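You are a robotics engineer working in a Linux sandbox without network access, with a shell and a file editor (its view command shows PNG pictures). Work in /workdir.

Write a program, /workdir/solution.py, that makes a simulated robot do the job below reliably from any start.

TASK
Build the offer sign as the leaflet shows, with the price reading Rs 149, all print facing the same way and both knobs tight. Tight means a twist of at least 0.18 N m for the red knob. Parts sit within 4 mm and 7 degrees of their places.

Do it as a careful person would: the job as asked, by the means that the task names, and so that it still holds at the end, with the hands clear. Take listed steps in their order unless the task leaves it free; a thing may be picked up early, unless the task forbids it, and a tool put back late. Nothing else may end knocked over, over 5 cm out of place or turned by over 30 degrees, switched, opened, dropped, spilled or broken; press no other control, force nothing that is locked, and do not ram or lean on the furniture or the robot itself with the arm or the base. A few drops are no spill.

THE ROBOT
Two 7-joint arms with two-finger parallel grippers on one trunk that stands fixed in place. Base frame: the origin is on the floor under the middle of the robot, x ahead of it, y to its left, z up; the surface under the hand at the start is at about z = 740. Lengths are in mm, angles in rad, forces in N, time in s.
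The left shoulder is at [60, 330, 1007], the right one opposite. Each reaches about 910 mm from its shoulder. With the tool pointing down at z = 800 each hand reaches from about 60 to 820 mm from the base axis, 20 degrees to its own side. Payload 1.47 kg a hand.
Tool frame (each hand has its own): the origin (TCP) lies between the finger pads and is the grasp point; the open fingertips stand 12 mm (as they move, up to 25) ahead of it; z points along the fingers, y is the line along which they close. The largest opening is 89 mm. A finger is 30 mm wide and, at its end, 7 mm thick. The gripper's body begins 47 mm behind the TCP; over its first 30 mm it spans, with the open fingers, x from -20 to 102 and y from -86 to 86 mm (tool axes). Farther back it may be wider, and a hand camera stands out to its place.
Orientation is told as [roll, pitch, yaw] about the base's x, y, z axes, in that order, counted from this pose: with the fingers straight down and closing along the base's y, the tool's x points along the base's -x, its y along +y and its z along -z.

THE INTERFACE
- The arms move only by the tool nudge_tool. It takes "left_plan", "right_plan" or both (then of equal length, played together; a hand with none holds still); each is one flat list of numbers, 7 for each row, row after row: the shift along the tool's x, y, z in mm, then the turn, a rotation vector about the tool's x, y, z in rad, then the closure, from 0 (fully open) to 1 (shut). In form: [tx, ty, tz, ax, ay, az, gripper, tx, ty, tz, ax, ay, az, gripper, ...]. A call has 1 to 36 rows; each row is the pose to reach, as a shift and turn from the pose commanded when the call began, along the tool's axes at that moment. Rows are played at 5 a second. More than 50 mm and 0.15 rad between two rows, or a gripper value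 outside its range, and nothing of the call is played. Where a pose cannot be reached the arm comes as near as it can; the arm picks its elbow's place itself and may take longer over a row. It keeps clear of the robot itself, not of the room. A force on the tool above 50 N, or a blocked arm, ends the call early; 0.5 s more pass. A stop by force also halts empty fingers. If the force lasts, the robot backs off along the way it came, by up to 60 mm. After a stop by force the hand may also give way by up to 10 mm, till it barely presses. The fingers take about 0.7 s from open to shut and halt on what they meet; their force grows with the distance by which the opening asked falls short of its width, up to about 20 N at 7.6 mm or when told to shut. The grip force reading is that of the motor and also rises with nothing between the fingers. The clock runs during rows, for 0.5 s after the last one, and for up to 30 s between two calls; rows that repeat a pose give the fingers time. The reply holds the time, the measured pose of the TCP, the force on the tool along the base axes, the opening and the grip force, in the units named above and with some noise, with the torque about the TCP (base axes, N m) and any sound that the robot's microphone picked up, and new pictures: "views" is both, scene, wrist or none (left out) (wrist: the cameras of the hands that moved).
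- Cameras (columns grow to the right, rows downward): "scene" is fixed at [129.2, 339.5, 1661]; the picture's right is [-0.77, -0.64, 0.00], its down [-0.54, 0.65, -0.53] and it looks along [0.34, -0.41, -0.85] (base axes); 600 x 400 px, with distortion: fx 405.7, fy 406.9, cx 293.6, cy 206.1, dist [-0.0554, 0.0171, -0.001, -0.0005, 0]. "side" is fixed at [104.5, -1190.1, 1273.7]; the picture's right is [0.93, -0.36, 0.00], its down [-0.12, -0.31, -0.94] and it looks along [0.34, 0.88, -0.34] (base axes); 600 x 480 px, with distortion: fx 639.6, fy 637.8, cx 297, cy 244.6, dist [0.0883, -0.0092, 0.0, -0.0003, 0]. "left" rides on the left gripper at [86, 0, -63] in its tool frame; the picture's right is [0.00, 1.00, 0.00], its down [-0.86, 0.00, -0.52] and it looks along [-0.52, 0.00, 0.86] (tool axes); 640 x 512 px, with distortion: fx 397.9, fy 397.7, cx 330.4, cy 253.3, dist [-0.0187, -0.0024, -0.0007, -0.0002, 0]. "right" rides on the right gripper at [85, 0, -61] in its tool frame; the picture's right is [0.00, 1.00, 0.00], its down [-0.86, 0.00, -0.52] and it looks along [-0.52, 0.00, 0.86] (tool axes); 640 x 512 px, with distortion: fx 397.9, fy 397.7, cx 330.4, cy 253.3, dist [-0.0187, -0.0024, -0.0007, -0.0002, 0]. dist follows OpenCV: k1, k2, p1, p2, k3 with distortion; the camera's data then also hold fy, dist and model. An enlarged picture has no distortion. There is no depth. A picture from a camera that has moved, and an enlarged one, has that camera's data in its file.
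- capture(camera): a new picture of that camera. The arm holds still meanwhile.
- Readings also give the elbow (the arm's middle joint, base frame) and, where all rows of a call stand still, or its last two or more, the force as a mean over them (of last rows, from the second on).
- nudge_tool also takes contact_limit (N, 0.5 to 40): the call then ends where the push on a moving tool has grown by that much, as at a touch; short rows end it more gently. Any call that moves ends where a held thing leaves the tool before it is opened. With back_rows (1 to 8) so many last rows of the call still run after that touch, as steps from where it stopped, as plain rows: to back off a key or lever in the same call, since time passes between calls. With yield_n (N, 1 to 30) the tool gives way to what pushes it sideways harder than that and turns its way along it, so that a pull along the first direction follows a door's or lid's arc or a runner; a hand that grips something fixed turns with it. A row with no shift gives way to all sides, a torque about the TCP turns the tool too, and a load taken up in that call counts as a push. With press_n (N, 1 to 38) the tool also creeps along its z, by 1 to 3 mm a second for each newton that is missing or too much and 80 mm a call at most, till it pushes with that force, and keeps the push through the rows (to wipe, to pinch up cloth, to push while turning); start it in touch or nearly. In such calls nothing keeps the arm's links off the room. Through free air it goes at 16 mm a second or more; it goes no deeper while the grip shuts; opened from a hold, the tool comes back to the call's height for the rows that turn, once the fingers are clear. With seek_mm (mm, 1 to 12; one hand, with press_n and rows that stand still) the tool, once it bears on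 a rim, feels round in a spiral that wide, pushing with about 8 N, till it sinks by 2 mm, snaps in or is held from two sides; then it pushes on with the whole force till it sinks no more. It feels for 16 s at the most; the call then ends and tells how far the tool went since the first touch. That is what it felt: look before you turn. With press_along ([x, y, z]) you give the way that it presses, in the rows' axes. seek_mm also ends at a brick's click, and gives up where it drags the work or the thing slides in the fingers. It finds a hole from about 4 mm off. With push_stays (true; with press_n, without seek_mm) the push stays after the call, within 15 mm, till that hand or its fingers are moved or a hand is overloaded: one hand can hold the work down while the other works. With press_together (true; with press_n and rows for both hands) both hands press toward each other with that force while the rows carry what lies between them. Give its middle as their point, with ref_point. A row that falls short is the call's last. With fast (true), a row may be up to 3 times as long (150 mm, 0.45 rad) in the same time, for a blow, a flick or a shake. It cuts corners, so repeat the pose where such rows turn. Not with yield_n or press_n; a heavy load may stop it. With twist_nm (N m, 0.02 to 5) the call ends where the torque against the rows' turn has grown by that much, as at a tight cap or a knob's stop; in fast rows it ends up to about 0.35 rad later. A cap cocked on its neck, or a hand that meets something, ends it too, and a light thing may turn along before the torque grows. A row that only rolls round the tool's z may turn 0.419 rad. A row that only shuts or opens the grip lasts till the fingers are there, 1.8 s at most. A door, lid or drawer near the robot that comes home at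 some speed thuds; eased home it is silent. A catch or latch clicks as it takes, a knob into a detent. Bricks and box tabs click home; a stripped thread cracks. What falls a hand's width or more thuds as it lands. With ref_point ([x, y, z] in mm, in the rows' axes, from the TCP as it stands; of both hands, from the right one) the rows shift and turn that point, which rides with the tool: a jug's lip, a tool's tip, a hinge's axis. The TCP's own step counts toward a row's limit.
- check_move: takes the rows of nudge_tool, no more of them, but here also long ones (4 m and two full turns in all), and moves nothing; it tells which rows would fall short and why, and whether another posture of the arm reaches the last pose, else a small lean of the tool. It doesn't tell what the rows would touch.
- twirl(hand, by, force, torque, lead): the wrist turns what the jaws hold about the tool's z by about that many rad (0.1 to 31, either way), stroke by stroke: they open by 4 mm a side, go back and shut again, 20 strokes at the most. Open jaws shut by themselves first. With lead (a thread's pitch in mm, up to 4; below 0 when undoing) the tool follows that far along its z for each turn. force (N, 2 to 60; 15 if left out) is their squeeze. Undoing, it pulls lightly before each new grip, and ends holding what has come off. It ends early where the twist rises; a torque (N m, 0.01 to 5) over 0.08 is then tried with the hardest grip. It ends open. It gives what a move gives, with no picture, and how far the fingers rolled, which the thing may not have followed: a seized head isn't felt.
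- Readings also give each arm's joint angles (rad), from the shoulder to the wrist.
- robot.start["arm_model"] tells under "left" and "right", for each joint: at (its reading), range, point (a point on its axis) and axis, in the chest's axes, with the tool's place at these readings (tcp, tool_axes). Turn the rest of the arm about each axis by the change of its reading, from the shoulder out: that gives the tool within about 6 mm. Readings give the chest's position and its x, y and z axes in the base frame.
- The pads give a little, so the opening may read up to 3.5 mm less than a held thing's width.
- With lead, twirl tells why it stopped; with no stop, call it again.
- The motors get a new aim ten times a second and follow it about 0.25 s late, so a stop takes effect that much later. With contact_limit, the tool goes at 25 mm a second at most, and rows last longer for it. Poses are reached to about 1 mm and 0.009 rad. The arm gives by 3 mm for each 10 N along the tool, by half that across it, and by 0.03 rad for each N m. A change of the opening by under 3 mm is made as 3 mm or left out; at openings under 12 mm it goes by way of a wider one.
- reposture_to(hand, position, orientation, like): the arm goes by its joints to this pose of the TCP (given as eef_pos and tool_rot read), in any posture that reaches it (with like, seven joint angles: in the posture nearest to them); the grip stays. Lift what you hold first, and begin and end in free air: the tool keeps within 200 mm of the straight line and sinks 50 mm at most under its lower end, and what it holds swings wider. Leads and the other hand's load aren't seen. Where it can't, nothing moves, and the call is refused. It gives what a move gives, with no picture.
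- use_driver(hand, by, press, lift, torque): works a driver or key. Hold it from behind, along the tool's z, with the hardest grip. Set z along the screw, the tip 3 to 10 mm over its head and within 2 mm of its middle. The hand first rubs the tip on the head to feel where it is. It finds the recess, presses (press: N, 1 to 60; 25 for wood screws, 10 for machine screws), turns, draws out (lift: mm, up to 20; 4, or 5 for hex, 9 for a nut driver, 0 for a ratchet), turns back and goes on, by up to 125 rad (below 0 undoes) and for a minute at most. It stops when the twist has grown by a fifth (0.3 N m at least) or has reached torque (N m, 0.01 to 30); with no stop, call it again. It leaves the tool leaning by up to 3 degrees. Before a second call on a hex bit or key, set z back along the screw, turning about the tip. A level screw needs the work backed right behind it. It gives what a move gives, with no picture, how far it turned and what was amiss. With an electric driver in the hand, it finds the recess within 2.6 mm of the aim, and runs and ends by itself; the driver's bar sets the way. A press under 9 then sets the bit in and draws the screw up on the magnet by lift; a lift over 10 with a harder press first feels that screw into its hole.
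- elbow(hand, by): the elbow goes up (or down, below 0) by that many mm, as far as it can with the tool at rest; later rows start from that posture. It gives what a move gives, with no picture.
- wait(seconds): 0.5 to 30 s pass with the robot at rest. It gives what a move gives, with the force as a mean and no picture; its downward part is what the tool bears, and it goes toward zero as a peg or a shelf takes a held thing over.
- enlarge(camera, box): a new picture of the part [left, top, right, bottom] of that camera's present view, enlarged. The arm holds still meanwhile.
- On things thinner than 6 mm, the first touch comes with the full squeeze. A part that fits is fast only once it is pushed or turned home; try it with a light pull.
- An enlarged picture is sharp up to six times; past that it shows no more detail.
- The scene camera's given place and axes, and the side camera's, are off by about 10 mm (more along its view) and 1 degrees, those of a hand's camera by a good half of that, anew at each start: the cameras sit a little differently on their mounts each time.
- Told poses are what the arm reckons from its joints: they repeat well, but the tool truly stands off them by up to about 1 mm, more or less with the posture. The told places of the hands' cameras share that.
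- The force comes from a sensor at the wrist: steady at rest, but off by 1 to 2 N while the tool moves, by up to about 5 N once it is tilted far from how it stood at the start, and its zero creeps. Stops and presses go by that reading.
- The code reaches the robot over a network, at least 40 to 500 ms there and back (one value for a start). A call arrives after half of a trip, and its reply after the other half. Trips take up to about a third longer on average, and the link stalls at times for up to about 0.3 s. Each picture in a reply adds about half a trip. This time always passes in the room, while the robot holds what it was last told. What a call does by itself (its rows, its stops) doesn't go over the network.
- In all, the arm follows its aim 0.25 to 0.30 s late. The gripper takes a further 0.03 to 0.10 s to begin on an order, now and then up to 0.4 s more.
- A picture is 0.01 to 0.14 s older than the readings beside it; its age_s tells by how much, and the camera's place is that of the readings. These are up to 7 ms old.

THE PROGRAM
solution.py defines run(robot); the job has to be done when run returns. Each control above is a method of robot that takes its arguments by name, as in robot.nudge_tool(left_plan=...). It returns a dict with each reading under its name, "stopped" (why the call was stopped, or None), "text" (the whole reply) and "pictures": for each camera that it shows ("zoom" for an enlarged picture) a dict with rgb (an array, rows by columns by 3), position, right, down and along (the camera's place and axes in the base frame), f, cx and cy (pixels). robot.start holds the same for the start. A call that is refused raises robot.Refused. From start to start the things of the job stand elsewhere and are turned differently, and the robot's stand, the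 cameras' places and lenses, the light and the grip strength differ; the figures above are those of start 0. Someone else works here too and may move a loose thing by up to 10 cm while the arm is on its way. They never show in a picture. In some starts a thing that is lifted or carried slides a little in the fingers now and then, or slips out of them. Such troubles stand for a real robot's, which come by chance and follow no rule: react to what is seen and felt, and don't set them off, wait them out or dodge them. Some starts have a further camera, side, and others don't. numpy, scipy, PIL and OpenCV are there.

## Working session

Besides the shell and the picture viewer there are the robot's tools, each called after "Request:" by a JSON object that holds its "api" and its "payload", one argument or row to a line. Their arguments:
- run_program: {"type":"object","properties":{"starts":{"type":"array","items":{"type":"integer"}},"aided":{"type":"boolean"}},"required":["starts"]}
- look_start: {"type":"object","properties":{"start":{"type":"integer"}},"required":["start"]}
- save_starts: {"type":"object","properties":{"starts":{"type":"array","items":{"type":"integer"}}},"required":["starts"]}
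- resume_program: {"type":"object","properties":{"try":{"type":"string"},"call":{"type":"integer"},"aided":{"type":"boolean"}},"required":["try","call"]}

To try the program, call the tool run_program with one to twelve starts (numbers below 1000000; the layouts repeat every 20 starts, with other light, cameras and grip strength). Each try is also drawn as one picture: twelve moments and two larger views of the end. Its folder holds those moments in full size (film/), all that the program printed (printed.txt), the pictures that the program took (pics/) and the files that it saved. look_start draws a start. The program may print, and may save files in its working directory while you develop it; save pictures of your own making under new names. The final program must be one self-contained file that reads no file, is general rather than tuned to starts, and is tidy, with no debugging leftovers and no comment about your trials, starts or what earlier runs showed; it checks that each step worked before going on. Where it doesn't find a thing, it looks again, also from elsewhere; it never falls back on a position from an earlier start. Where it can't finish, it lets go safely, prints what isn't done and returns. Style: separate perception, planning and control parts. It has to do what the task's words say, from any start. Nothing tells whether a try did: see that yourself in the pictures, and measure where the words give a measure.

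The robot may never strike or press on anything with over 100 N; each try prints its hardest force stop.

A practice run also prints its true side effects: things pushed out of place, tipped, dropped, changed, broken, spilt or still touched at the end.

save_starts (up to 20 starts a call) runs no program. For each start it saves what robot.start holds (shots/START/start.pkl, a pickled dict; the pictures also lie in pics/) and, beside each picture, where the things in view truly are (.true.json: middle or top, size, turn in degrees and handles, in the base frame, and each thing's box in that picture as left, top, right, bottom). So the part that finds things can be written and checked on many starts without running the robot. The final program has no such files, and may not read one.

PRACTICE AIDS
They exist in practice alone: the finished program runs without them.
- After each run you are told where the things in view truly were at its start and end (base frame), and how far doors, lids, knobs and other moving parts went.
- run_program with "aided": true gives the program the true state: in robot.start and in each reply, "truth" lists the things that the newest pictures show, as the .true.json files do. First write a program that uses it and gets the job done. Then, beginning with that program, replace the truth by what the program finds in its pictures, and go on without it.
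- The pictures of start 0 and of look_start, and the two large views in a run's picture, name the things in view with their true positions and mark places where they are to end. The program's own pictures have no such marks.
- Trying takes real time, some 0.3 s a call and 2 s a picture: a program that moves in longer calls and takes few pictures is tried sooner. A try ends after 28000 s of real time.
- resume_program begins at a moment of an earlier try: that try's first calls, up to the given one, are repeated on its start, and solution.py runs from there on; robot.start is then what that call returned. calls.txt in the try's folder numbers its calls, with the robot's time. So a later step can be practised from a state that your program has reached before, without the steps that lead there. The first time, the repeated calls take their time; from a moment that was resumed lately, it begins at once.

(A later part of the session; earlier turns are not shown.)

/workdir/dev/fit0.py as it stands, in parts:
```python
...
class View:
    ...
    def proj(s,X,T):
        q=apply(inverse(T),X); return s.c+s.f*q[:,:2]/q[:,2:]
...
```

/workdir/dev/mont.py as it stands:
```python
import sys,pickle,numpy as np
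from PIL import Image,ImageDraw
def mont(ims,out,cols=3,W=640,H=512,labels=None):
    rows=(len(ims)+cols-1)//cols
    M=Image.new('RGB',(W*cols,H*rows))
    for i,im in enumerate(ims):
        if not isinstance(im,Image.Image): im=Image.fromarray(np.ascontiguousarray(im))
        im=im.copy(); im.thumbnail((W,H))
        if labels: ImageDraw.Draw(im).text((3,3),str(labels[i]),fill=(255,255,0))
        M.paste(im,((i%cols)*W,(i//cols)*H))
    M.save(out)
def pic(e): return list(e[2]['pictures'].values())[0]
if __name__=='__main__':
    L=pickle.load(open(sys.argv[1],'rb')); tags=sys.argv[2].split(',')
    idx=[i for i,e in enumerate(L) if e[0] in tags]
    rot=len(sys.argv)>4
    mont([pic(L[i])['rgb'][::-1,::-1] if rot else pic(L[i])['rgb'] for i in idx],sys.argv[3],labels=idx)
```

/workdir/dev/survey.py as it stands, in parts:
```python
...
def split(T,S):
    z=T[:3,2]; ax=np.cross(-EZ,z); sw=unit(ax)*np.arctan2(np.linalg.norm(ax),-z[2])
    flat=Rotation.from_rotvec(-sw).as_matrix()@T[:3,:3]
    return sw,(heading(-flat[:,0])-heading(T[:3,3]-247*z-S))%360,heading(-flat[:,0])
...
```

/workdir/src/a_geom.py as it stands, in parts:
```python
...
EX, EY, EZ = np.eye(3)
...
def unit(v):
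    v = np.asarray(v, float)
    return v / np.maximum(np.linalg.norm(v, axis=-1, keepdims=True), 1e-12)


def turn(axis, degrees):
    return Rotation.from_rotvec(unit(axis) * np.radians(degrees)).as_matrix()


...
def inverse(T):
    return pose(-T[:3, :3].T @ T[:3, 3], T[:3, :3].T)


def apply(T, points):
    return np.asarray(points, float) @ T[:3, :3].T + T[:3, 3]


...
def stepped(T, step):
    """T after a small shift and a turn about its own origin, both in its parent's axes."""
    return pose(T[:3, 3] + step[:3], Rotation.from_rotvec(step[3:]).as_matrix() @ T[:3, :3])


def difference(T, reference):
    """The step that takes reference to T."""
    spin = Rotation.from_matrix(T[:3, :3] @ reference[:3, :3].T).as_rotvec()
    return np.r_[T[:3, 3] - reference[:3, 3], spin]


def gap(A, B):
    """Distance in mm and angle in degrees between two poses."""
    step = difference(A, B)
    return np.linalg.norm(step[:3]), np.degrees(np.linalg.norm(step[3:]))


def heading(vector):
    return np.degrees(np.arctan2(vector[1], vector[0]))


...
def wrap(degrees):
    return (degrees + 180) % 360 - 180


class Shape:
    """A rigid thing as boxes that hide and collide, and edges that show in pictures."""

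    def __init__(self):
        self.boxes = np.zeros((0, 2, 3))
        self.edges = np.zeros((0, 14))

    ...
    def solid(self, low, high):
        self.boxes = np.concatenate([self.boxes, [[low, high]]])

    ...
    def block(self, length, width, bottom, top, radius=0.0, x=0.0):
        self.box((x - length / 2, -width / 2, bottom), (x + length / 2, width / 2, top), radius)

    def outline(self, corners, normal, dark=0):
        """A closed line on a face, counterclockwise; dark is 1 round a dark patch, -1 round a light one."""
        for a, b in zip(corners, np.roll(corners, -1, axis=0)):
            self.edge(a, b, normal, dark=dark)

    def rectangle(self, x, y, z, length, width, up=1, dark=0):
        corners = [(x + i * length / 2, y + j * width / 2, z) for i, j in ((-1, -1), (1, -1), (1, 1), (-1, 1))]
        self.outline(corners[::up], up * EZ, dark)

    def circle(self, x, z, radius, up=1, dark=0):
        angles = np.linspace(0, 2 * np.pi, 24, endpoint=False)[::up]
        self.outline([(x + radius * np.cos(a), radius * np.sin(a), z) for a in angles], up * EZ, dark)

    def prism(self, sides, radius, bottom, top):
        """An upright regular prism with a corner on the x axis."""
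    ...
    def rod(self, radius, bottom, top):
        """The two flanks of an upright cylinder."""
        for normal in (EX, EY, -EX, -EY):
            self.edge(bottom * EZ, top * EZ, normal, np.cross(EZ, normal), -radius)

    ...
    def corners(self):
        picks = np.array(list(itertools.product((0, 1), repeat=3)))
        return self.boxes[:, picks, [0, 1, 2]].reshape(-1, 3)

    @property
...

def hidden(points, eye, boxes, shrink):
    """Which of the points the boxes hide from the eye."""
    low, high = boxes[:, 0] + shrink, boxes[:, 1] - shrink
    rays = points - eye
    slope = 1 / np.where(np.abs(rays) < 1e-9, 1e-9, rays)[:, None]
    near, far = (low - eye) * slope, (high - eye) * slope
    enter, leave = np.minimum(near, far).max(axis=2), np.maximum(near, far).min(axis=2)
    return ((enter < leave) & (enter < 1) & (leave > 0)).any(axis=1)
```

```bash
cd /workdir; cat > dev/data.py <<'E'
import sys,glob,pickle,json
sys.path.insert(0,'/workdir/src'); sys.path.insert(0,'/workdir/dev')
import numpy as np
SETS={int(d.split('start')[1]):d for d in sorted(glob.glob('/workdir/runs/01[89]_start*'))}
def load(s): return pickle.load(open(SETS[s]+'/log.pkl','rb'))
def truth(s):
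    T={}
    for f in glob.glob(f'/workdir/shots/{s%20}/pics/*.true.json'):
        for t in json.load(open(f))['things']: T[(t['name'],tuple(t['centre']))]=t
    return list(T.values())
E
cat > /tmp/o.py <<'E'
import sys; sys.path.insert(0,'/workdir/dev')
from data import *
from fit0 import *
from mont import mont
ims=[]
for s in SETS:
    L=load(s); xs,ys=np.meshgrid(np.arange(950,250,-3.),np.arange(660,-660,-3.),indexing='ij'); P=np.stack([xs,ys,0*xs+742],-1).reshape(-1,3)
    st=[]; med=[]
    for e in L:
        v=View(e['pic'],e['hand']); u=v.proj(P,v.told).reshape(*xs.shape,2).astype(np.float32)
        o=cv2.remap(v.img,u[...,0],u[...,1],cv2.INTER_LINEAR,borderValue=(np.nan,)*3)
        o[(u[...,1]>330)&(np.abs(u[...,0]-330)>120)]=np.nan
        st.append(o)
    import warnings; warnings.simplefilter('ignore')
    m=np.nanmedian(st,0); ims.append(np.nan_to_num(m).astype(np.uint8))
    print(s,[round(float(np.nanmedian(o[...,1]/m[...,1])),2) for o in st])
mont(ims,'/tmp/m.png',cols=3,W=440,H=234,labels=list(SETS))
E
OMP_NUM_THREADS=1 python3 /tmp/o.py
```

```text
21 [1.0, 1.0, 1.08, 1.09, 1.09, 1.25, 1.0, 1.0, 0.92, 0.89, 0.99, 1.0]
22 [1.02, 1.0, 1.0, 1.0, 0.97, 1.05, 0.93, 1.0, 1.02, 0.94, 1.1, 1.01]
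25 [1.04, 0.98, 0.99, 0.89, 0.97, 0.89, 1.05, 1.0, 0.96, 1.07, 1.09, 1.02]
26 [1.0, 1.0, 1.06, 1.02, 1.01, 0.97, 1.01, 1.0, 1.0, 0.9, 1.03, 0.98]
27 [1.0, 1.0, 1.04, 1.0, 0.98, 1.03, 0.96, 1.0, 0.97, 0.94, 1.04, 1.04]
28 [1.04, 1.0, 1.0, 1.1, 1.0, 1.03, 1.0, 0.95, 1.02, 0.95, 0.94, 0.87]
30 [0.96, 1.0, 1.04, 0.95, 0.98, 1.04, 1.0, 1.0, 1.01, 1.0, 0.98, 1.03]
31 [1.0, 1.0, 1.0, 1.06, 1.02, 0.92, 1.0, 1.07, 0.82, 1.0, 1.06, 1.0]
32 [0.99, 1.03, 0.98, 0.94, 1.02, 0.88, 1.0, 1.04, 0.96, 1.05, 1.02, 1.1]
33 [1.0, 1.01, 0.97, 0.99, 1.03, 0.87, 1.12, 1.0, 0.99, 1.0, 1.02, 0.98]
34 [1.0, 0.99, 1.01, 0.99, 1.0, 0.95, 1.0, 0.97, 1.04, 0.94, 1.03, 1.05]
35 [1.04, 0.98, 0.95, 0.98, 0.99, 0.97, 1.2, 0.96, 1.0, 0.96, 1.07, 1.05]
37 [0.99, 1.0, 1.0, 0.96, 1.01, 0.9, 1.0, 1.05, 0.99, 0.97, 1.07, 1.0]
39 [1.01, 1.0, 1.07, 0.95, 0.97, 0.98, 1.08, 0.93, 1.0, 0.92, 1.04, 1.0]
```

View /tmp/m.png

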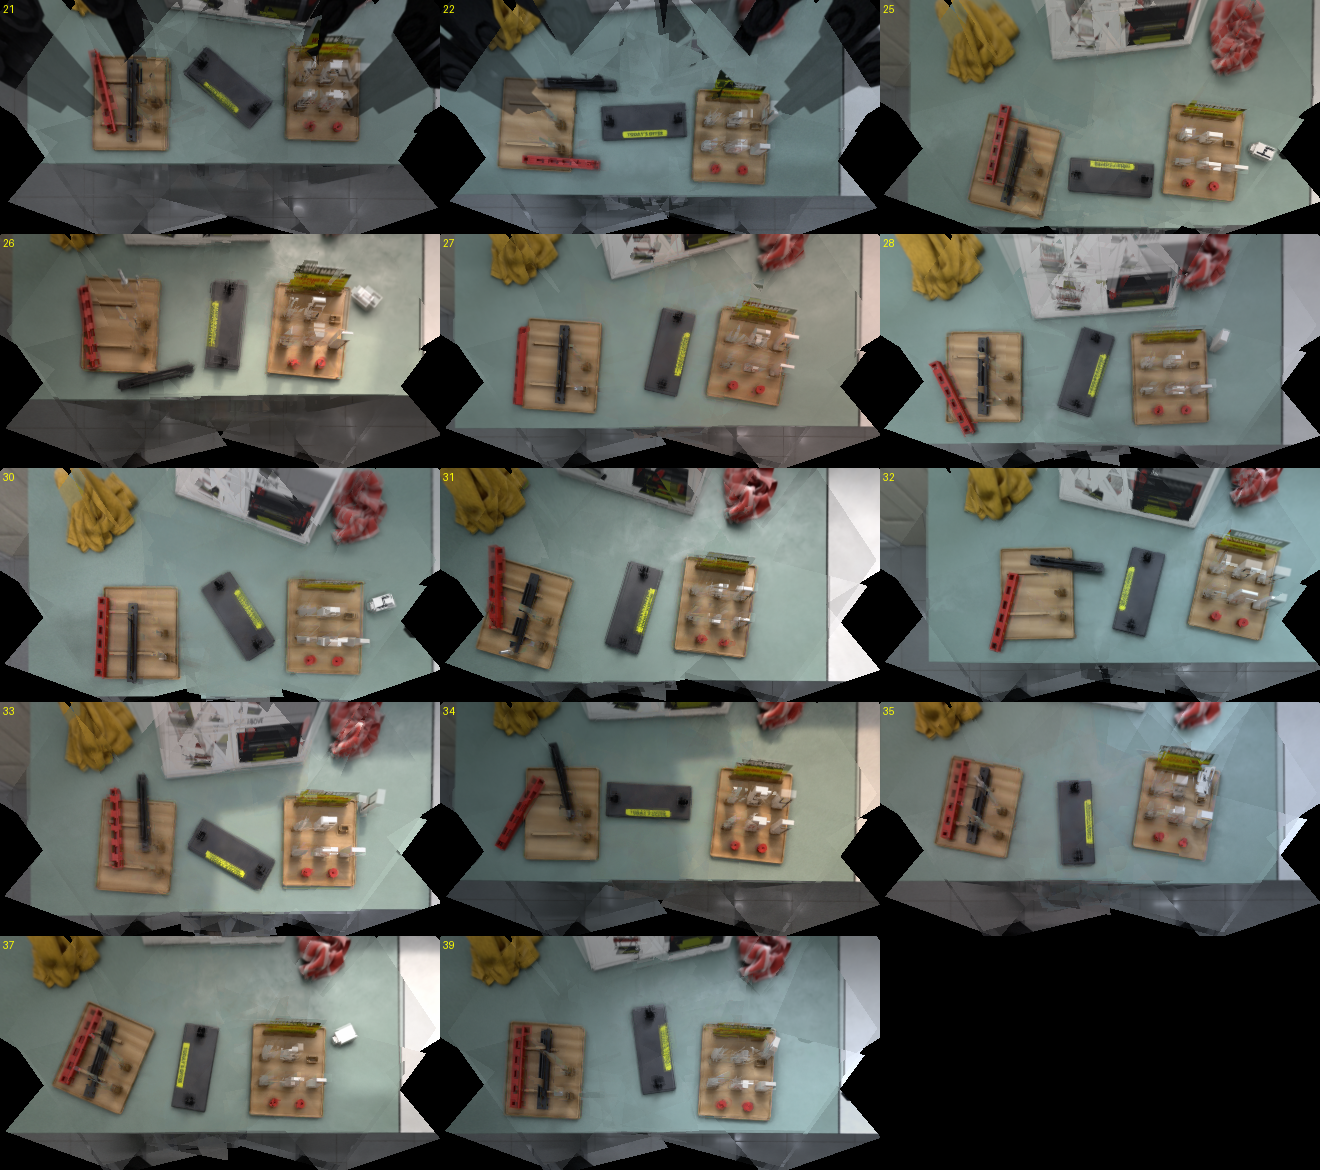

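```bash
cd /workdir; python3 - <<'E'
s=open('src/a_geom.py').read()
s=s.replace('''import numpy as np
from scipy.spatial.transform import Rotation
''','''import numpy as np
from scipy.linalg import expm
from scipy.ndimage import gaussian_filter1d
from scipy.optimize import least_squares
from scipy.spatial.transform import Rotation
''')
s=s.replace('''def gap(A, B):''','''def twisted(T, twist):
    """T after a screw motion that is given about the base frame's origin."""
    generator = np.zeros((4, 4))
    generator[:3, :3], generator[:3, 3] = np.cross(np.eye(3), twist[3:]), twist[:3]
    return expm(generator) @ T


def spread(frame, shifts, turns):
    """Six twists that span an uncertainty of so many mm and degrees along a frame's axes."""
    axes, sizes = frame[:3, :3], np.r_[np.ones(3) * shifts, np.ones(3) * np.radians(turns)]
    return np.block([[axes, np.cross(frame[:3, 3], axes.T).T], [np.zeros((3, 3)), axes]]) * sizes


def gap(A, B):''')
open('src/a_geom.py','w').write(s)
E
cat > src/b_parts.py <<'E'
from a_geom import *

# =============================================================================
# The parts. Each has its origin under its middle, z up and its print toward -y.
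# =============================================================================

TABLE = 740.0
SPAN = 100.0
PLATE_TOP, SOCKET_TOP, COLLAR_TOP, SHOULDER, RAIL_TOP, STUD_TOP, RIDGE_TOP = 12, 34, 66.6, 147, 157, 168, 173
BLOCK_WIDTHS = {"Rs": 44, "1": 30, "4": 38, "9": 39, "5": 40, "7": 37}
POCKETS = {"Rs": -59.7, "1": -18.6, "4": 19.4, "9": 61.9}
LABEL_Y = -36.1


def foot_shape():
    shape = Shape("dark")
    shape.block(250, 100, 0, PLATE_TOP, radius=3)
    for x in (-SPAN, SPAN):
        shape.block(22.8, 22.8, PLATE_TOP, SOCKET_TOP, radius=0.4, x=x)
        shape.rectangle(x, 0, SOCKET_TOP, 16.5, 16.5)
    shape.rectangle(0, LABEL_Y, PLATE_TOP + 0.6, 131, 19.1, dark=-1)
    return shape


def post_shape():
    shape = Shape(None, symmetry=4)
    shape.block(11.9, 11.9, 0, 135, radius=0.5)
    shape.block(20.8, 20.8, 49.4, 54.6, radius=0.4)
    shape.solid((-2.2, -2.2, 135), (2.2, 2.2, 155))
    shape.rod(3, 136, 154)
    shape.circle(0, 156, 2)
    return shape


def price_rail_shape():
    shape = Shape("red")
    shape.block(226, 25.9, 0, 16, radius=0.5)
    for x in (-SPAN, SPAN):
        shape.rectangle(x, 0, 16, 15, 15)
        shape.rectangle(x, 0, 0, 15, 15, up=-1)
    for x in POCKETS.values():
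        shape.rectangle(x, 0, 16, 21.5, 11.5)
    return shape


def top_rail_shape():
    shape = Shape("dark", symmetry=2)
    shape.block(226, 26, 0, 9.8, radius=0.5)
    shape.block(161, 10, 9.8, 26, radius=0.3)
    shape.rectangle(0, 0, 26, 156, 4.5)
    for x in (-SPAN, SPAN):
        shape.circle(x, 9.8, 3.5)
    return shape


def block_shape(width):
    shape = Shape("white")
    shape.block(width, 19.9, 10, 66, radius=0.8)
    shape.block(20, 10, 0, 10, radius=0.5)
    return shape


def knob_shape():
    shape = Shape("red", symmetry=10)
    shape.prism(10, 14.06, 5, 16)
    shape.circle(0, 16, 3.3)
    shape.rod(7.8, 0, 5)
    for half in ((13.2, 4.3), (11.0, 8.2), (4.3, 13.2)):
        shape.solid((-half[0], -half[1], 5), (*half, 16))
    shape.solid((-5.5, -5.5, 0), (5.5, 5.5, 5))
    return shape


def poster_shape():
    shape = Shape(None)
    shape.block(150, 1.2, 0, 70)
    return shape


def plain_shape(length, width, height):
    shape = Shape(None)
    shape.solid((-length / 2, -width / 2, 0), (length / 2, width / 2, height))
    return shape


SHAPES = {"foot": foot_shape(), "post": post_shape(), "price rail": price_rail_shape(),
          "top rail": top_rail_shape(), "knob": knob_shape(), "poster": poster_shape(),
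          "block": block_shape(38), **{text: block_shape(width) for text, width in BLOCK_WIDTHS.items()}}


@dataclass(eq=False)
class Body:
    """A thing in the room, and the pictures that it was last seen in."""
    kind: str
    pose: np.ndarray
    shape: Shape = None
    views: list = field(default_factory=list)
    support: float = 0.0

    def __post_init__(self):
        self.shape = self.shape or SHAPES[self.kind]

    @property
    def middle(self):
        return apply(self.pose, self.shape.middle)


def fingertip(opening):
    """How far the fingertips stand ahead of the TCP."""
    return np.sqrt(55 ** 2 - (opening / 2 - 9) ** 2) - 29.7


def finger_boxes(opening):
    """Both fingers with their links and the palm, in the tool frame."""
    half, tip = opening / 2, fingertip(opening)
    finger = np.array([[(-16, half, tip - 42), (16, half + 7, tip)],
                       [(-9, half + 7, tip - 42), (9, half + 14, tip - 6)],
                       [(-14, half + 1, tip - 62), (14, half + 22, tip - 42)],
                       [(-14, 0.6 * half, tip - 95), (14, 0.74 * half + 53.5, tip - 52)]])
    mirrored = np.sort(finger * (1, -1, 1), axis=1)
    return np.concatenate([finger, mirrored, [[(-22, -54, -80), (22, 54, -47)]]])


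def hand_boxes(opening):
    """The whole hand with its wrist and camera, in the tool frame."""
    rest = [[(-38, -54, -150), (38, 54, -80)], [(-45, -45, -290), (45, 45, -150)],
            [(70, -15, -94), (108, 15, -56)], [(30, -7, -130), (80, 7, -80)], [(-60, -20, -116), (-30, 20, -74)]]
    return np.concatenate([finger_boxes(opening), rest])
E
python3 - <<'E'
s=open('/workdir/src/a_geom.py').read()
s=s.replace('''    def __init__(self):
        self.boxes''','''    def __init__(self, tone, symmetry=1):
        self.tone, self.symmetry = tone, symmetry
        self.boxes''')
open('/workdir/src/a_geom.py','w').write(s)
E
cat > src/c_vision.py <<'E'
from b_parts import *

# =============================================================================
# Perception: pictures
# =============================================================================


def ramp(values, low, high):
    return np.clip((values - low) / (high - low), 0, 1)


class Camera:
    """A hand's camera: how far it sits off its told place, and the colour in which it shows the table."""

    def __init__(self):
        self.error = np.eye(4)
        self.table_colour = None


class View:
    """One picture, without distortion, and what rode on the hand when it was taken."""

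    def __init__(self, picture, camera, tool, opening, load=None):
        self.camera, self.tool, self.opening, self.load = camera, tool, opening, load
        self.focal, self.centre = picture["f"], np.array([picture["cx"], picture["cy"]])
        rgb = np.ascontiguousarray(picture["rgb"])
        if "dist" in picture:
            lens = np.array([[self.focal, 0, picture["cx"]], [0, picture["fy"], picture["cy"]], [0, 0, 1]])
            ideal = lens.copy()
            ideal[1, 1] = self.focal
            rgb = cv2.undistort(rgb, lens, np.array(picture["dist"], float), None, ideal)
        self.image = cv2.GaussianBlur(rgb.astype(np.float32), (0, 0), 0.8)
        axes = Rotation.from_matrix(np.c_[picture["right"], picture["down"], picture["along"]])
        self.told = pose(picture["position"], axes.as_matrix())
        self.tones = {}

    @property
    def pose(self):
        return self.told @ self.camera.error

    def project(self, points):
        """Pixels of base-frame points, and whether each lies in the picture."""
        local = apply(inverse(self.pose), points)
        pixels = self.centre + self.focal * local[..., :2] / np.maximum(local[..., 2:], 1)
        inside = (pixels > 4) & (pixels < np.array(self.image.shape[1::-1]) - 5)
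        return pixels, inside.all(axis=-1) & (local[..., 2] > 30)

    def hides(self, points, others=(), target=None):
        """Which base-frame points lie behind the fingers, what they hold, or other bodies."""
        screens = [(self.tool, finger_boxes(self.opening))]
        screens += [(body.pose, body.shape.boxes) for body in others if body is not target]
        if self.load and self.load[0] is not target:
            screens.append((self.load[1], self.load[0].shape.boxes))
        eye, result = self.pose[:3, 3], np.zeros(len(points), bool)
        for T, boxes in screens:
            back = inverse(T)
            result |= hidden(apply(back, points), apply(back, eye), boxes, -0.8)
        return result

    def clear(self):
        """The part of the picture that the fingers leave free."""
        if "clear" not in self.tones:
            mask = np.ones(self.image.shape[:2], np.float32)
            for T, boxes in [(self.tool, finger_boxes(self.opening))] + (
                    [(self.load[1], self.load[0].shape.boxes)] if self.load else []):
                for corners in box_corners(boxes + [[-2], [2]]):
                    pixels = np.clip(self.project(apply(T, corners))[0], -3e3, 3e3)
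                    cv2.fillConvexPoly(mask, cv2.convexHull(pixels.astype(np.int32)), 0)
            self.tones["clear"] = mask
        return self.tones["clear"]

    def tone(self, name):
        """How much each pixel looks like a material, from 0 to 1."""
        if name not in self.tones:
            self.tones[name] = tone_map(self.image, self.camera.table_colour, name).astype(np.float32)
        return self.tones[name]


def sample(image, pixels):
    pixels = pixels.astype(np.float32)
    return cv2.remap(image, pixels[..., 0], pixels[..., 1], cv2.INTER_LINEAR, borderMode=cv2.BORDER_REPLICATE)


def chroma(colours):
    """Greenness, warmth and brightness, all as logarithms."""
    red, green, blue = np.moveaxis(np.log(colours + 12), -1, 0)
    return green - (red + blue) / 2, red - blue, (red + green + blue) / 3


def table_colour(views):
    """The commonest colour among the greenish greys of some pictures."""
    colours = np.concatenate([view.image[::6, ::6][view.clear()[::6, ::6] > 0] for view in views])
    green, warm, bright = chroma(colours)
    plain = (np.abs(warm + 0.1) < 0.4) & (bright > np.log(55))
    return np.median(colours[plain & (green > np.percentile(green[plain], 50))], axis=0)


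def tone_map(image, table, name):
    green, warm, bright = (value - reference for value, reference in zip(chroma(image), chroma(table)))
    if name == "yellow":
        return ramp(green, 0.15, 0.3) * ramp(warm, 0.5, 0.9)
    if name == "red":
        return ramp(-green, 0.2, 0.32) * ramp(warm, 0.45, 0.7)
    if name == "wood":
        return ramp(warm, 0.4, 0.55) * ramp(-np.abs(green + 0.05), -0.2, -0.12)
    plain = ramp(-warm, -0.55, -0.4)
    grey = ramp(-green, 0.035, 0.075)
    if name == "table":
        return plain * (1 - grey) * ramp(bright, -0.9, -0.65) * ramp(-green, -0.2, -0.1)
    if name == "dark":
        return plain * np.maximum(grey * ramp(-bright, 0, 0.25), ramp(-bright, 0.65, 0.9))
    return plain * grey * ramp(bright, -0.3, 0)


# =============================================================================
# Perception: fitting a part's edges to pictures
# =============================================================================


def visible_edges(shape, eye, stride=1):
    """Edge points that an eye in the part's frame sees, their directions, their outward sides,
    and which of them lie on the outline."""
    edges = shape.edges[::stride]
    points, along, first, second, radius = edges[:, :3], edges[:, 3:6], edges[:, 6:9], edges[:, 9:12], edges[:, 12:13]
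    rays = unit(points - eye)
    facing = [(normal * rays).sum(axis=1) < -0.02 for normal in (first, second)]
    rim = facing[0] ^ facing[1]
    outward = unit(np.cross(along, rays))
    outward *= np.where((outward * (first + second)).sum(axis=1) < 0, -1, 1)[:, None]
    lift = np.where(rim[:, None], outward, unit(first + second))
    points = points + np.abs(radius) * lift
    seen = np.where(radius[:, 0] < 0, rim, facing[0] | facing[1])
    seen &= ~hidden(points + (0.3 + 0.5 * np.maximum(radius, 0)) * lift - 0.3 * rays, eye, shape.boxes, 0.1)
    rim &= ~hidden(points + 1.5 * outward + 400 * rays, eye, shape.boxes, 0)
    return points[seen], along[seen], outward[seen], rim[seen]


class Edges:
    """A body's edges as one view should show them, and what the picture holds across each."""

    def __init__(self, view, body, T, others, spacing):
        camera = view.pose
        self.view, self.shape = view, body.shape
        self.scale = view.focal / np.linalg.norm(apply(T, body.shape.middle) - camera[:3, 3])
        stride = int(np.ceil(spacing / self.scale))
        points, along, outward, rim = visible_edges(body.shape, apply(inverse(T), camera[:3, 3]), stride)
        points = apply(T, points)
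        pixels, keep = view.project(points)
        keep &= ~view.hides(points, others, body)
        self.pixels, self.rim, points = pixels[keep], rim[keep], points[keep]
        local = apply(inverse(camera), points)
        along, outward = (v[keep] @ T[:3, :3].T @ camera[:3, :3] for v in (along, outward))
        along, outward = (v[:, :2] * local[:, 2:] - local[:, :2] * v[:, 2:] for v in (along, outward))
        self.normals = unit(along[:, ::-1] * (1, -1))
        self.normals *= np.where((self.normals * outward).sum(axis=1) < 0, -1, 1)[:, None]
        pull = np.c_[self.normals, -(self.normals * local[:, :2]).sum(axis=1) / local[:, 2]]
        pull = (view.focal / local[:, 2:] * pull) @ camera[:3, :3].T
        self.slopes = np.c_[pull, np.cross(points, pull)]

    def __len__(self):
        return len(self.pixels)

    def across(self, image, reach):
        lines = self.pixels[:, None] + np.arange(-reach, reach + 1)[:, None] * self.normals[:, None]
        along = 1.5 * self.normals[:, None, ::-1] * (1, -1)
        return sum(sample(image, lines + k * along) for k in (-1, 0, 1)) / 3

    def steps(self, reach):
        """The picture's slope across each edge, and the strength of its peaks from 0 to 1."""
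        colours = self.across(self.view.image, reach + 1)
        slope = np.linalg.norm(colours[:, 2:] - colours[:, :-2], axis=2)
        contrast = slope / (colours[:, 1:-1].mean(axis=2) + 30)
        peaks = np.zeros(slope.shape, bool)
        peaks[:, 1:-1] = (slope[:, 1:-1] >= slope[:, 2:]) & (slope[:, 1:-1] > slope[:, :-2])
        return slope, peaks * contrast ** 2 / (contrast ** 2 + 0.1 ** 2)

    def nearest(self, reach):
        """The offset in pixels and the strength of the picture's edge next to each point."""
        slope, strength = self.steps(reach + 1)
        offsets, rows = np.arange(-reach - 1, reach + 2), np.arange(len(self))
        best = np.clip((strength * np.exp(-2 * (offsets / reach) ** 2)).argmax(axis=1), 1, 2 * reach + 1)
        before, at, after = (slope[rows, best + k] for k in (-1, 0, 1))
        fraction = np.clip(0.5 * (before - after) / np.minimum(before - 2 * at + after, -1e-6), -0.5, 0.5)
        return offsets[best] + fraction, strength[rows, best]

    def merits(self, reach):
        """A function of blur: how well each point would sit at each offset, by edges and by colour."""
        strength = self.steps(reach)[1] * np.where(self.rim, 1.0, 0.5)[:, None]
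        if self.shape.tone:
            drop = -np.gradient(self.across(self.view.tone(self.shape.tone), reach), axis=1)
            strength = 0.6 * strength + 1.5 * self.rim[:, None] * drop

        def blurred(blur):
            table = gaussian_filter1d(strength, blur, axis=1, mode="constant") * 2.5 * blur
            return np.clip(table, -0.5, 1.2 if self.shape.tone else 0.8)
        return blurred


def search(body, views, freedom, others, start, size, random):
    """The best pose within about `size` times the freedom, by narrowing random trials."""
    T = twisted(body.pose, freedom @ start)
    sets = [edges for edges in (Edges(view, body, T, others, 6) for view in views) if len(edges) > 3]
    if not sets:
        return start
    slopes = [edges.slopes @ freedom for edges in sets]
    reaches = [int(np.clip(2.5 * size * np.linalg.norm(slope, axis=1).max(), 4, 80)) for slope in slopes]
    merits = [edges.merits(reach) for edges, reach in zip(sets, reaches)]
    trials = size * random.standard_normal((1500, 6))
    for fineness in (7, 12, 20, 32):
        trials[0] = 0
        total = -0.004 * sum(map(len, sets)) * ((start + trials) ** 2).sum(axis=1)
        for slope, reach, merit in zip(slopes, reaches, merits):
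            columns = np.clip(slope @ trials.T + reach + 0.5, 0, 2 * reach).astype(np.intp)
            total += np.take_along_axis(merit(max(0.9, reach / fineness)), columns, axis=1).sum(axis=0)
        best = trials[np.argsort(-total)[:30]]
        scatter = (best - best.mean(axis=0)) / np.sqrt(len(best))
        noise = 0.6 * random.standard_normal((900, 30)) @ scatter + 0.03 * size * random.standard_normal((900, 6))
        trials = np.vstack([best[:1], best, best[np.arange(900) % 30 // 2] + noise])
    return start + best[:3].mean(axis=0)


@dataclass
class Fit:
    """A pose, the share of its edges that each view bears out, and how well each view fixes it."""
    pose: np.ndarray
    supports: list
    counts: list
    information: np.ndarray

    @property
    def support(self):
        return np.dot(self.supports, self.counts) / (sum(self.counts) + 10)


def fit(body, views, freedom, others=(), rounds=(1.0, 0.35)):
    """Fits a body to the views. Each view may be off a little, as the arm's readings are."""
    random, state = np.random.default_rng(0), np.zeros(6)
    for size in rounds:
        state = search(body, views, freedom, others, state, size, random)
    play = spread(pose(body.middle), 0.4, 0.1)
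    offsets = np.zeros((len(views), 6))
    for width in (2.0, 1.4, 1.0, 0.8):
        T = twisted(body.pose, freedom @ state)
        normal, right, terms, supports, counts = np.eye(6), -state, [], [], []
        for view, offset in zip(views, offsets):
            edges = Edges(view, body, twisted(T, play @ offset), others, 3)
            tolerance = width * max(1.0, 0.25 * edges.scale)
            misses, strength = edges.nearest(int(2 * tolerance + 1)) if len(edges) else np.zeros((2, 0))
            weights = 0.3 * strength / (1 + (misses / tolerance) ** 2) ** 2 / tolerance ** 2
            shared, own = edges.slopes @ freedom, edges.slopes @ play
            misses_before = misses + own @ offset
            solver = np.linalg.solve(np.eye(6) + own.T * weights @ own, own.T * weights)
            weighed = shared.T * weights - (shared.T * weights @ own) @ solver
            normal, right = normal + weighed @ shared, right + weighed @ misses_before
            terms.append((solver, misses_before, shared))
            worth = np.where(edges.rim, 1.0, 0.4)
            hits = ramp(strength, 0.15, 0.5) * ramp(-np.abs(misses) / tolerance, -2.0, -1.0)
            supports.append(hits @ worth / max(worth.sum(), 1))
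            counts.append(worth.sum())
        step = np.linalg.solve(normal, right)
        offsets = [solver @ (misses - shared @ step) for solver, misses, shared in terms]
        state = state + step
    back = np.linalg.inv(freedom)
    return Fit(twisted(body.pose, freedom @ state), supports, counts, back.T @ (normal - np.eye(6)) @ back)


# =============================================================================
# Perception: maps of the table
# =============================================================================

CELL = 2.5
MAP_X, MAP_Y = np.arange(200, 960, CELL), np.arange(-680, 680, CELL)
GRID = np.stack(np.meshgrid(MAP_X, MAP_Y, indexing="ij"), axis=-1)


def layer(view, image, height):
    """A picture drawn onto a level plane."""
    corner = np.array([[0, CELL, MAP_X[0]], [CELL, 0, MAP_Y[0]], [0, 0, height], [0, 0, 1]])
    lens = np.array([[view.focal, 0, view.centre[0]], [0, view.focal, view.centre[1]], [0, 0, 1]])
    mapping = lens @ inverse(view.pose)[:3] @ corner
    drawn = cv2.warpPerspective(image, mapping, GRID.shape[1::-1], flags=cv2.INTER_LINEAR | cv2.WARP_INVERSE_MAP)
    ahead = (GRID - view.pose[:2, 3]) @ view.pose[:2, 2] + (height - view.pose[2, 3]) * view.pose[2, 2] > 0
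    return drawn * (ahead if drawn.ndim == 2 else ahead[..., None])


def tone_slice(views, tone, height):
    """How much the views agree that a material fills each cell of a level plane."""
    seen = sum(layer(view, view.clear(), height) for view in views)
    votes = sum(layer(view, view.clear() * view.tone(tone), height) for view in views)
    return (votes / (seen + 0.1)) ** 2


def rectangle_kernel(length, width, yaw, border):
    """Weights that average over a turned rectangle, less its surroundings."""
    reach = int((np.hypot(length, width) / 2 + border) / CELL) + 1
    x, y = np.mgrid[-reach:reach + 1, -reach:reach + 1] * CELL
    c, s = np.cos(np.radians(yaw)), np.sin(np.radians(yaw))
    outside = np.maximum(np.abs(c * x + s * y) - length / 2, np.abs(c * y - s * x) - width / 2)
    inner, outer = ramp(-outside, -1, 1), ramp(outside, 1, 3) * ramp(-outside, -border - 1, -border + 1)
    return (inner / inner.sum() - outer / outer.sum()).astype(np.float32)


def peaks(scores, least, apart, most):
    """The cells of a map's highest peaks."""
    scores, found = scores.copy(), []
    while len(found) < most and scores.max() > least:
        cell = np.unravel_index(scores.argmax(), scores.shape)
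        found.append(cell)
        cv2.circle(scores, (int(cell[1]), int(cell[0])), int(apart / CELL), -1, -1)
    return found


def rectangles(plane, length, width, least, most):
    """Places and headings at which a map shows a rectangle."""
    yaws = np.arange(0, 180, 5 if length > 100 else 15)
    scores = np.array([cv2.filter2D(plane, -1, rectangle_kernel(length, width, yaw, 10)) for yaw in yaws])
    cells = peaks(scores.max(axis=0), least, 0.45 * length + 6, most)
    return [(GRID[cell], yaws[scores[:, cell[0], cell[1]].argmax()]) for cell in cells]


def find_foot(view):
    """The foot in one picture, by its yellow label on the dark plate."""
    dark, best = tone_slice([view], "dark", TABLE + PLATE_TOP), None
    for place, yaw in rectangles(tone_slice([view], "yellow", TABLE + PLATE_TOP), 131, 19, 0.2, 4):
        for angle in (yaw, yaw + 180):
            T = pose((*place, TABLE), turn(EZ, angle)) @ pose((0, -LABEL_Y, 0))
            plate = apply(T, np.mgrid[-100:101:20, -15:41:14, 0:1].reshape(3, -1).T)
            if map_values(dark, plate).mean() > 0.45:
                body = Body("foot", T)
                result = fit(body, [view], spread(pose(body.middle), (6, 6, 12), (1, 1, 3)))
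                if result.support > 0.55 and (best is None or result.support > best.support):
                    best = result
    return best


def map_values(plane, points):
    cells = (np.asarray(points)[..., :2] - (MAP_X[0], MAP_Y[0])) / CELL + 0.5
    cells = np.clip(cells, 0, np.array(plane.shape) - 1).astype(int)
    return plane[cells[..., 0], cells[..., 1]]


def calibrate(camera, views):
    """Finds how the camera really sits on the hand from views of the foot, and returns the foot's pose."""
    sightings = []
    for view in views:
        result = find_foot(view)
        if result:
            frame = spread(result.pose, 1, np.degrees(1))
            doubt = np.linalg.inv(frame.T @ result.information @ frame + np.diag([1e-3] * 3 + [100] * 3))
            doubt += np.diag([0.3] * 3 + [0.001] * 3) ** 2
            sightings.append((view.told, inverse(view.pose) @ result.pose, np.linalg.cholesky(np.linalg.inv(doubt)).T))
    if len(sightings) < 3:
        return None
    places = np.array([(told @ seen)[:3, 3] for told, seen, _ in sightings])
    told, seen, _ = sightings[np.linalg.norm(places - np.median(places, axis=0), axis=1).argmin()]
    guess = pose((*(told @ seen)[:2, 3], TABLE), turn(EZ, heading((told @ seen)[:3, 0])))

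    def misfit(x):
        error, foot = stepped(np.eye(4), x[:6]), stepped(guess, x[6:])
        terms = [weight @ difference(inverse(foot) @ told @ error @ seen, np.eye(4)) for told, seen, weight in sightings]
        return np.concatenate([x / ([10] * 3 + [0.02] * 3 + [50, 50, 1, 0.002, 0.002, 0.2]), *terms])

    x = least_squares(misfit, np.zeros(12), loss="soft_l1", f_scale=2, x_scale=([1] * 3 + [0.003] * 3) * 2).x
    camera.error = stepped(np.eye(4), x[:6])
    camera.report = (len(sightings), np.round(np.linalg.norm(misfit(x)[12:].reshape(-1, 6), axis=1), 1))
    return stepped(guess, x[6:])
E
python3 - <<'E'
s=open('/workdir/src/a_geom.py').read()
s=s.replace('''        picks = np.array(list(itertools.product((0, 1), repeat=3)))
        return self.boxes[:, picks, [0, 1, 2]].reshape(-1, 3)
''','''        return box_corners(self.boxes).reshape(-1, 3)
''')
s=s.replace('''def hidden(points''','''def box_corners(boxes):
    return boxes[:, np.array(list(itertools.product((0, 1), repeat=3))), [0, 1, 2]]


def hidden(points''')
open('/workdir/src/a_geom.py','w').write(s)
E
cat >> dev/data.py <<'E'
from c_vision import *
import time
np.set_printoptions(suppress=True,linewidth=170)
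def views(s,cal=True):
    L=load(s); C={h:Camera() for h in ('left','right')}
    V={h:[View(e['pic'],C[h],e['tool'],e['w']) for e in L if e['hand']==h] for h in C}
    for h in C: C[h].table_colour=table_colour(V[h][:3])
    if cal:
        E=pickle.load(open('/workdir/dev/cal.pkl','rb'))
        for h in C: C[h].error=E[s,h][0]
    return C,V
def draw(view,bodies,others=(),gamma=0.8):
    im=(255*(view.image/255.)**gamma).astype(np.uint8)
    for b in bodies:
        e=Edges(view,b,b.pose,others,2)
        for p,r in zip(e.pixels,e.rim): im[int(round(p[1])),int(round(p[0]))]=(0,255,255) if r else (255,0,255)
    return im
E
cat > dev/t_cal.py <<'E'
from data import *
E={}
for s in SETS:
    C,V=views(s,False); t=[x for x in truth(s) if x['name']=='sign foot'][0]
    for h in C:
        t0=time.time(); F=calibrate(C[h],V[h]); E[s,h]=(C[h].error,F)
        if F is None: print(s,h,'none'); continue
        e=difference(C[h].error,np.eye(4))
        print(s,h[0],np.round(C[h].table_colour),np.round(e[:3],1),np.round(e[3:]*1000),'foot',np.round(F[:3,3]-[*t['centre'][:2],740],1),round(wrap(heading(F[:3,0])-t['yaw']),1),*C[h].report,round(time.time()-t0,1))
pickle.dump(E,open('/workdir/dev/cal.pkl','wb'))
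E
cd dev; export OMP_NUM_THREADS=1; python3 t_cal.py
```

```text
21 l [113. 130. 127.] [-1.8  3.3  9.3] [ 5.  6. -2.] foot [-0.4  0.7  0.3] 0.1 4 [1.6 1.8 3.3 2. ] 3.4
21 r [ 95. 108. 107.] [ 2.7 -1.7 -4.2] [-9.  8. -8.] foot [ 0.4  0.8 -0. ] 0.0 5 [1.6 2.4 0.7 1.  1.4] 3.3
22 l [104. 127. 129.] [-0.7  3.6 -3.6] [  5.   0. -10.] foot [ 0.3 -1.1 -0.2] 0.0 6 [1.4 1.2 0.8 1.5 1.2 0.9] 3.5
22 r [101. 122. 123.] [0.1 3.1 2. ] [-3. -2. -1.] foot [-1.6  0.1 -0.1] 0.0 5 [1.3 1.4 1.1 1.3 1.2] 3.3
25 l [ 99. 117. 111.] [ 0.8 -5.  -3.4] [ -4.   2. -14.] foot [ 0.8  1.7 -0.1] 0.1 3 [1.1 1.4 1.8] 3.1
25 right none
26 l [102. 110. 101.] [-3.8  3.7 13.2] [-6. -1. -2.] foot [0.  0.9 0.2] -0.4 3 [2.2 1.2 0.8] 3.0
26 r [164. 167. 152.] [-0.5 -3.8  2.8] [ 3.  5. -1.] foot [ 1.2 -1.6  0. ] -0.4 3 [1.7 1.7 0.5] 2.6
27 l [106. 124. 120.] [-1.7  1.2 -4.6] [-1.  2. -1.] foot [2.3 0.7 0.7] 0.2 5 [1.9 1.7 1.8 2.3 1.1] 2.6
27 r [129. 132. 120.] [-5.2 -2.4 -8.2] [10.  5. -6.] foot [-0.1 -0.1 -0.1] 0.2 5 [1.8 2.  1.5 1.2 0.8] 2.7
28 l [123. 145. 142.] [ 0.2 -1.2 -8.6] [ 5. -6. -4.] foot [ 1.8 -1.3  0.4] -0.5 4 [1.9 1.6 2.7 1.1] 3.7
28 r [111. 128. 129.] [-0.6 -2.7 -0.7] [-3. -0. -5.] foot [ 0.7 -1.5  0.1] -0.2 3 [0.4 0.6 0.6] 3.7
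30 l [125. 142. 136.] [5.2 1.  0.2] [ 4. -8.  2.] foot [-0.7  1.2  0.2] -0.0 4 [2.3 1.8 0.9 1.5] 3.6
30 r [123. 143. 139.] [0.9 6.3 8.1] [-7. -1.  5.] foot [ 0.5 -0.  -0.1] -0.8 3 [1.  1.1 0.8] 3.6
31 l [111. 130. 124.] [ 1.9 -0.9 12.2] [-2.  1. -2.] foot [-1.3 -2.1  0.1] -0.9 3 [0.7 1.5 0.8] 3.4
31 r [132. 148. 142.] [-3.9 -4.3  5.1] [-4.  7. -0.] foot [-0.1 -0.7  0.1] -0.7 3 [1.3 1.1 1.3] 3.0
32 l [113. 139. 137.] [ 0.   0.7 -3. ] [-3.  6.  8.] foot [1.1 1.5 0.8] -0.4 3 [1.2 3.2 1.4] 3.5
32 r [123. 152. 154.] [-0.6 -3.8  1.5] [-5. -0.  5.] foot [ 0.3 -0.2  0.1] -0.1 5 [1.2 0.4 0.6 1.5 0.7] 3.7
33 l [109. 121. 115.] [ 0.3  3.  -0.3] [ -5. -10.   1.] foot [1.2 0.7 0.9] -0.0 4 [1.1 0.8 3.3 1.9] 3.9
33 r [161. 179. 169.] [-101.8   67.3   14.9] [  -12.   380. -1133.] foot [8.6 2.4 1. ] 68.1 4 [148.5   4.6 103.7  37.2] 4.0
34 l [78. 95. 94.] [1.7 4.2 2.3] [  1.  -0. -17.] foot [-0.5 -1.4  0.7] 0.3 6 [ 1.2 35.1  2.3  1.6  2.1  1.6] 4.0
34 r [148. 154. 135.] [-2.7  0.2 -4.1] [ -8.   6. -13.] foot [ 0.5 -0.9  0.1] 0.2 4 [1.5 1.1 0.6 1.5] 3.7
35 l [114. 125. 122.] [-1.6 -2.  -7.1] [-7. -2.  1.] foot [-0.8  2.   0.2] -0.4 5 [19.8  1.6  1.7  1.   1.4] 3.1
35 r [121. 146. 152.] [-5.8  1.8  8.4] [-14.  -7.   3.] foot [0.7 1.3 0. ] -0.4 3 [1.3 0.9 0.8] 3.2
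37 l [107. 120. 112.] [-0.1  2.4  2.6] [-1.  0. -2.] foot [-2.3  0.7  0.7] -0.3 6 [2.1 1.  1.3 1.  2.2 2. ] 3.6
37 r [134. 150. 142.] [ 2.4 -1.5 -0.2] [-14.   1.  -1.] foot [-0.6  1.5 -0.1] -0.5 3 [1.7 1.3 0.9] 3.2
39 l [ 90. 107. 106.] [-2.4 -2.5  9.7] [-5.  1.  4.] foot [ 0.  -1.4  0.2] -0.3 3 [2.4 1.6 0.6] 4.0
39 r [133. 158. 159.] [ 1.8  2.2 -4. ] [-11.   4.  -6.] foot [-1.7  0.5 -0.1] -0.3 3 [1.6 0.5 0.8] 4.1
```

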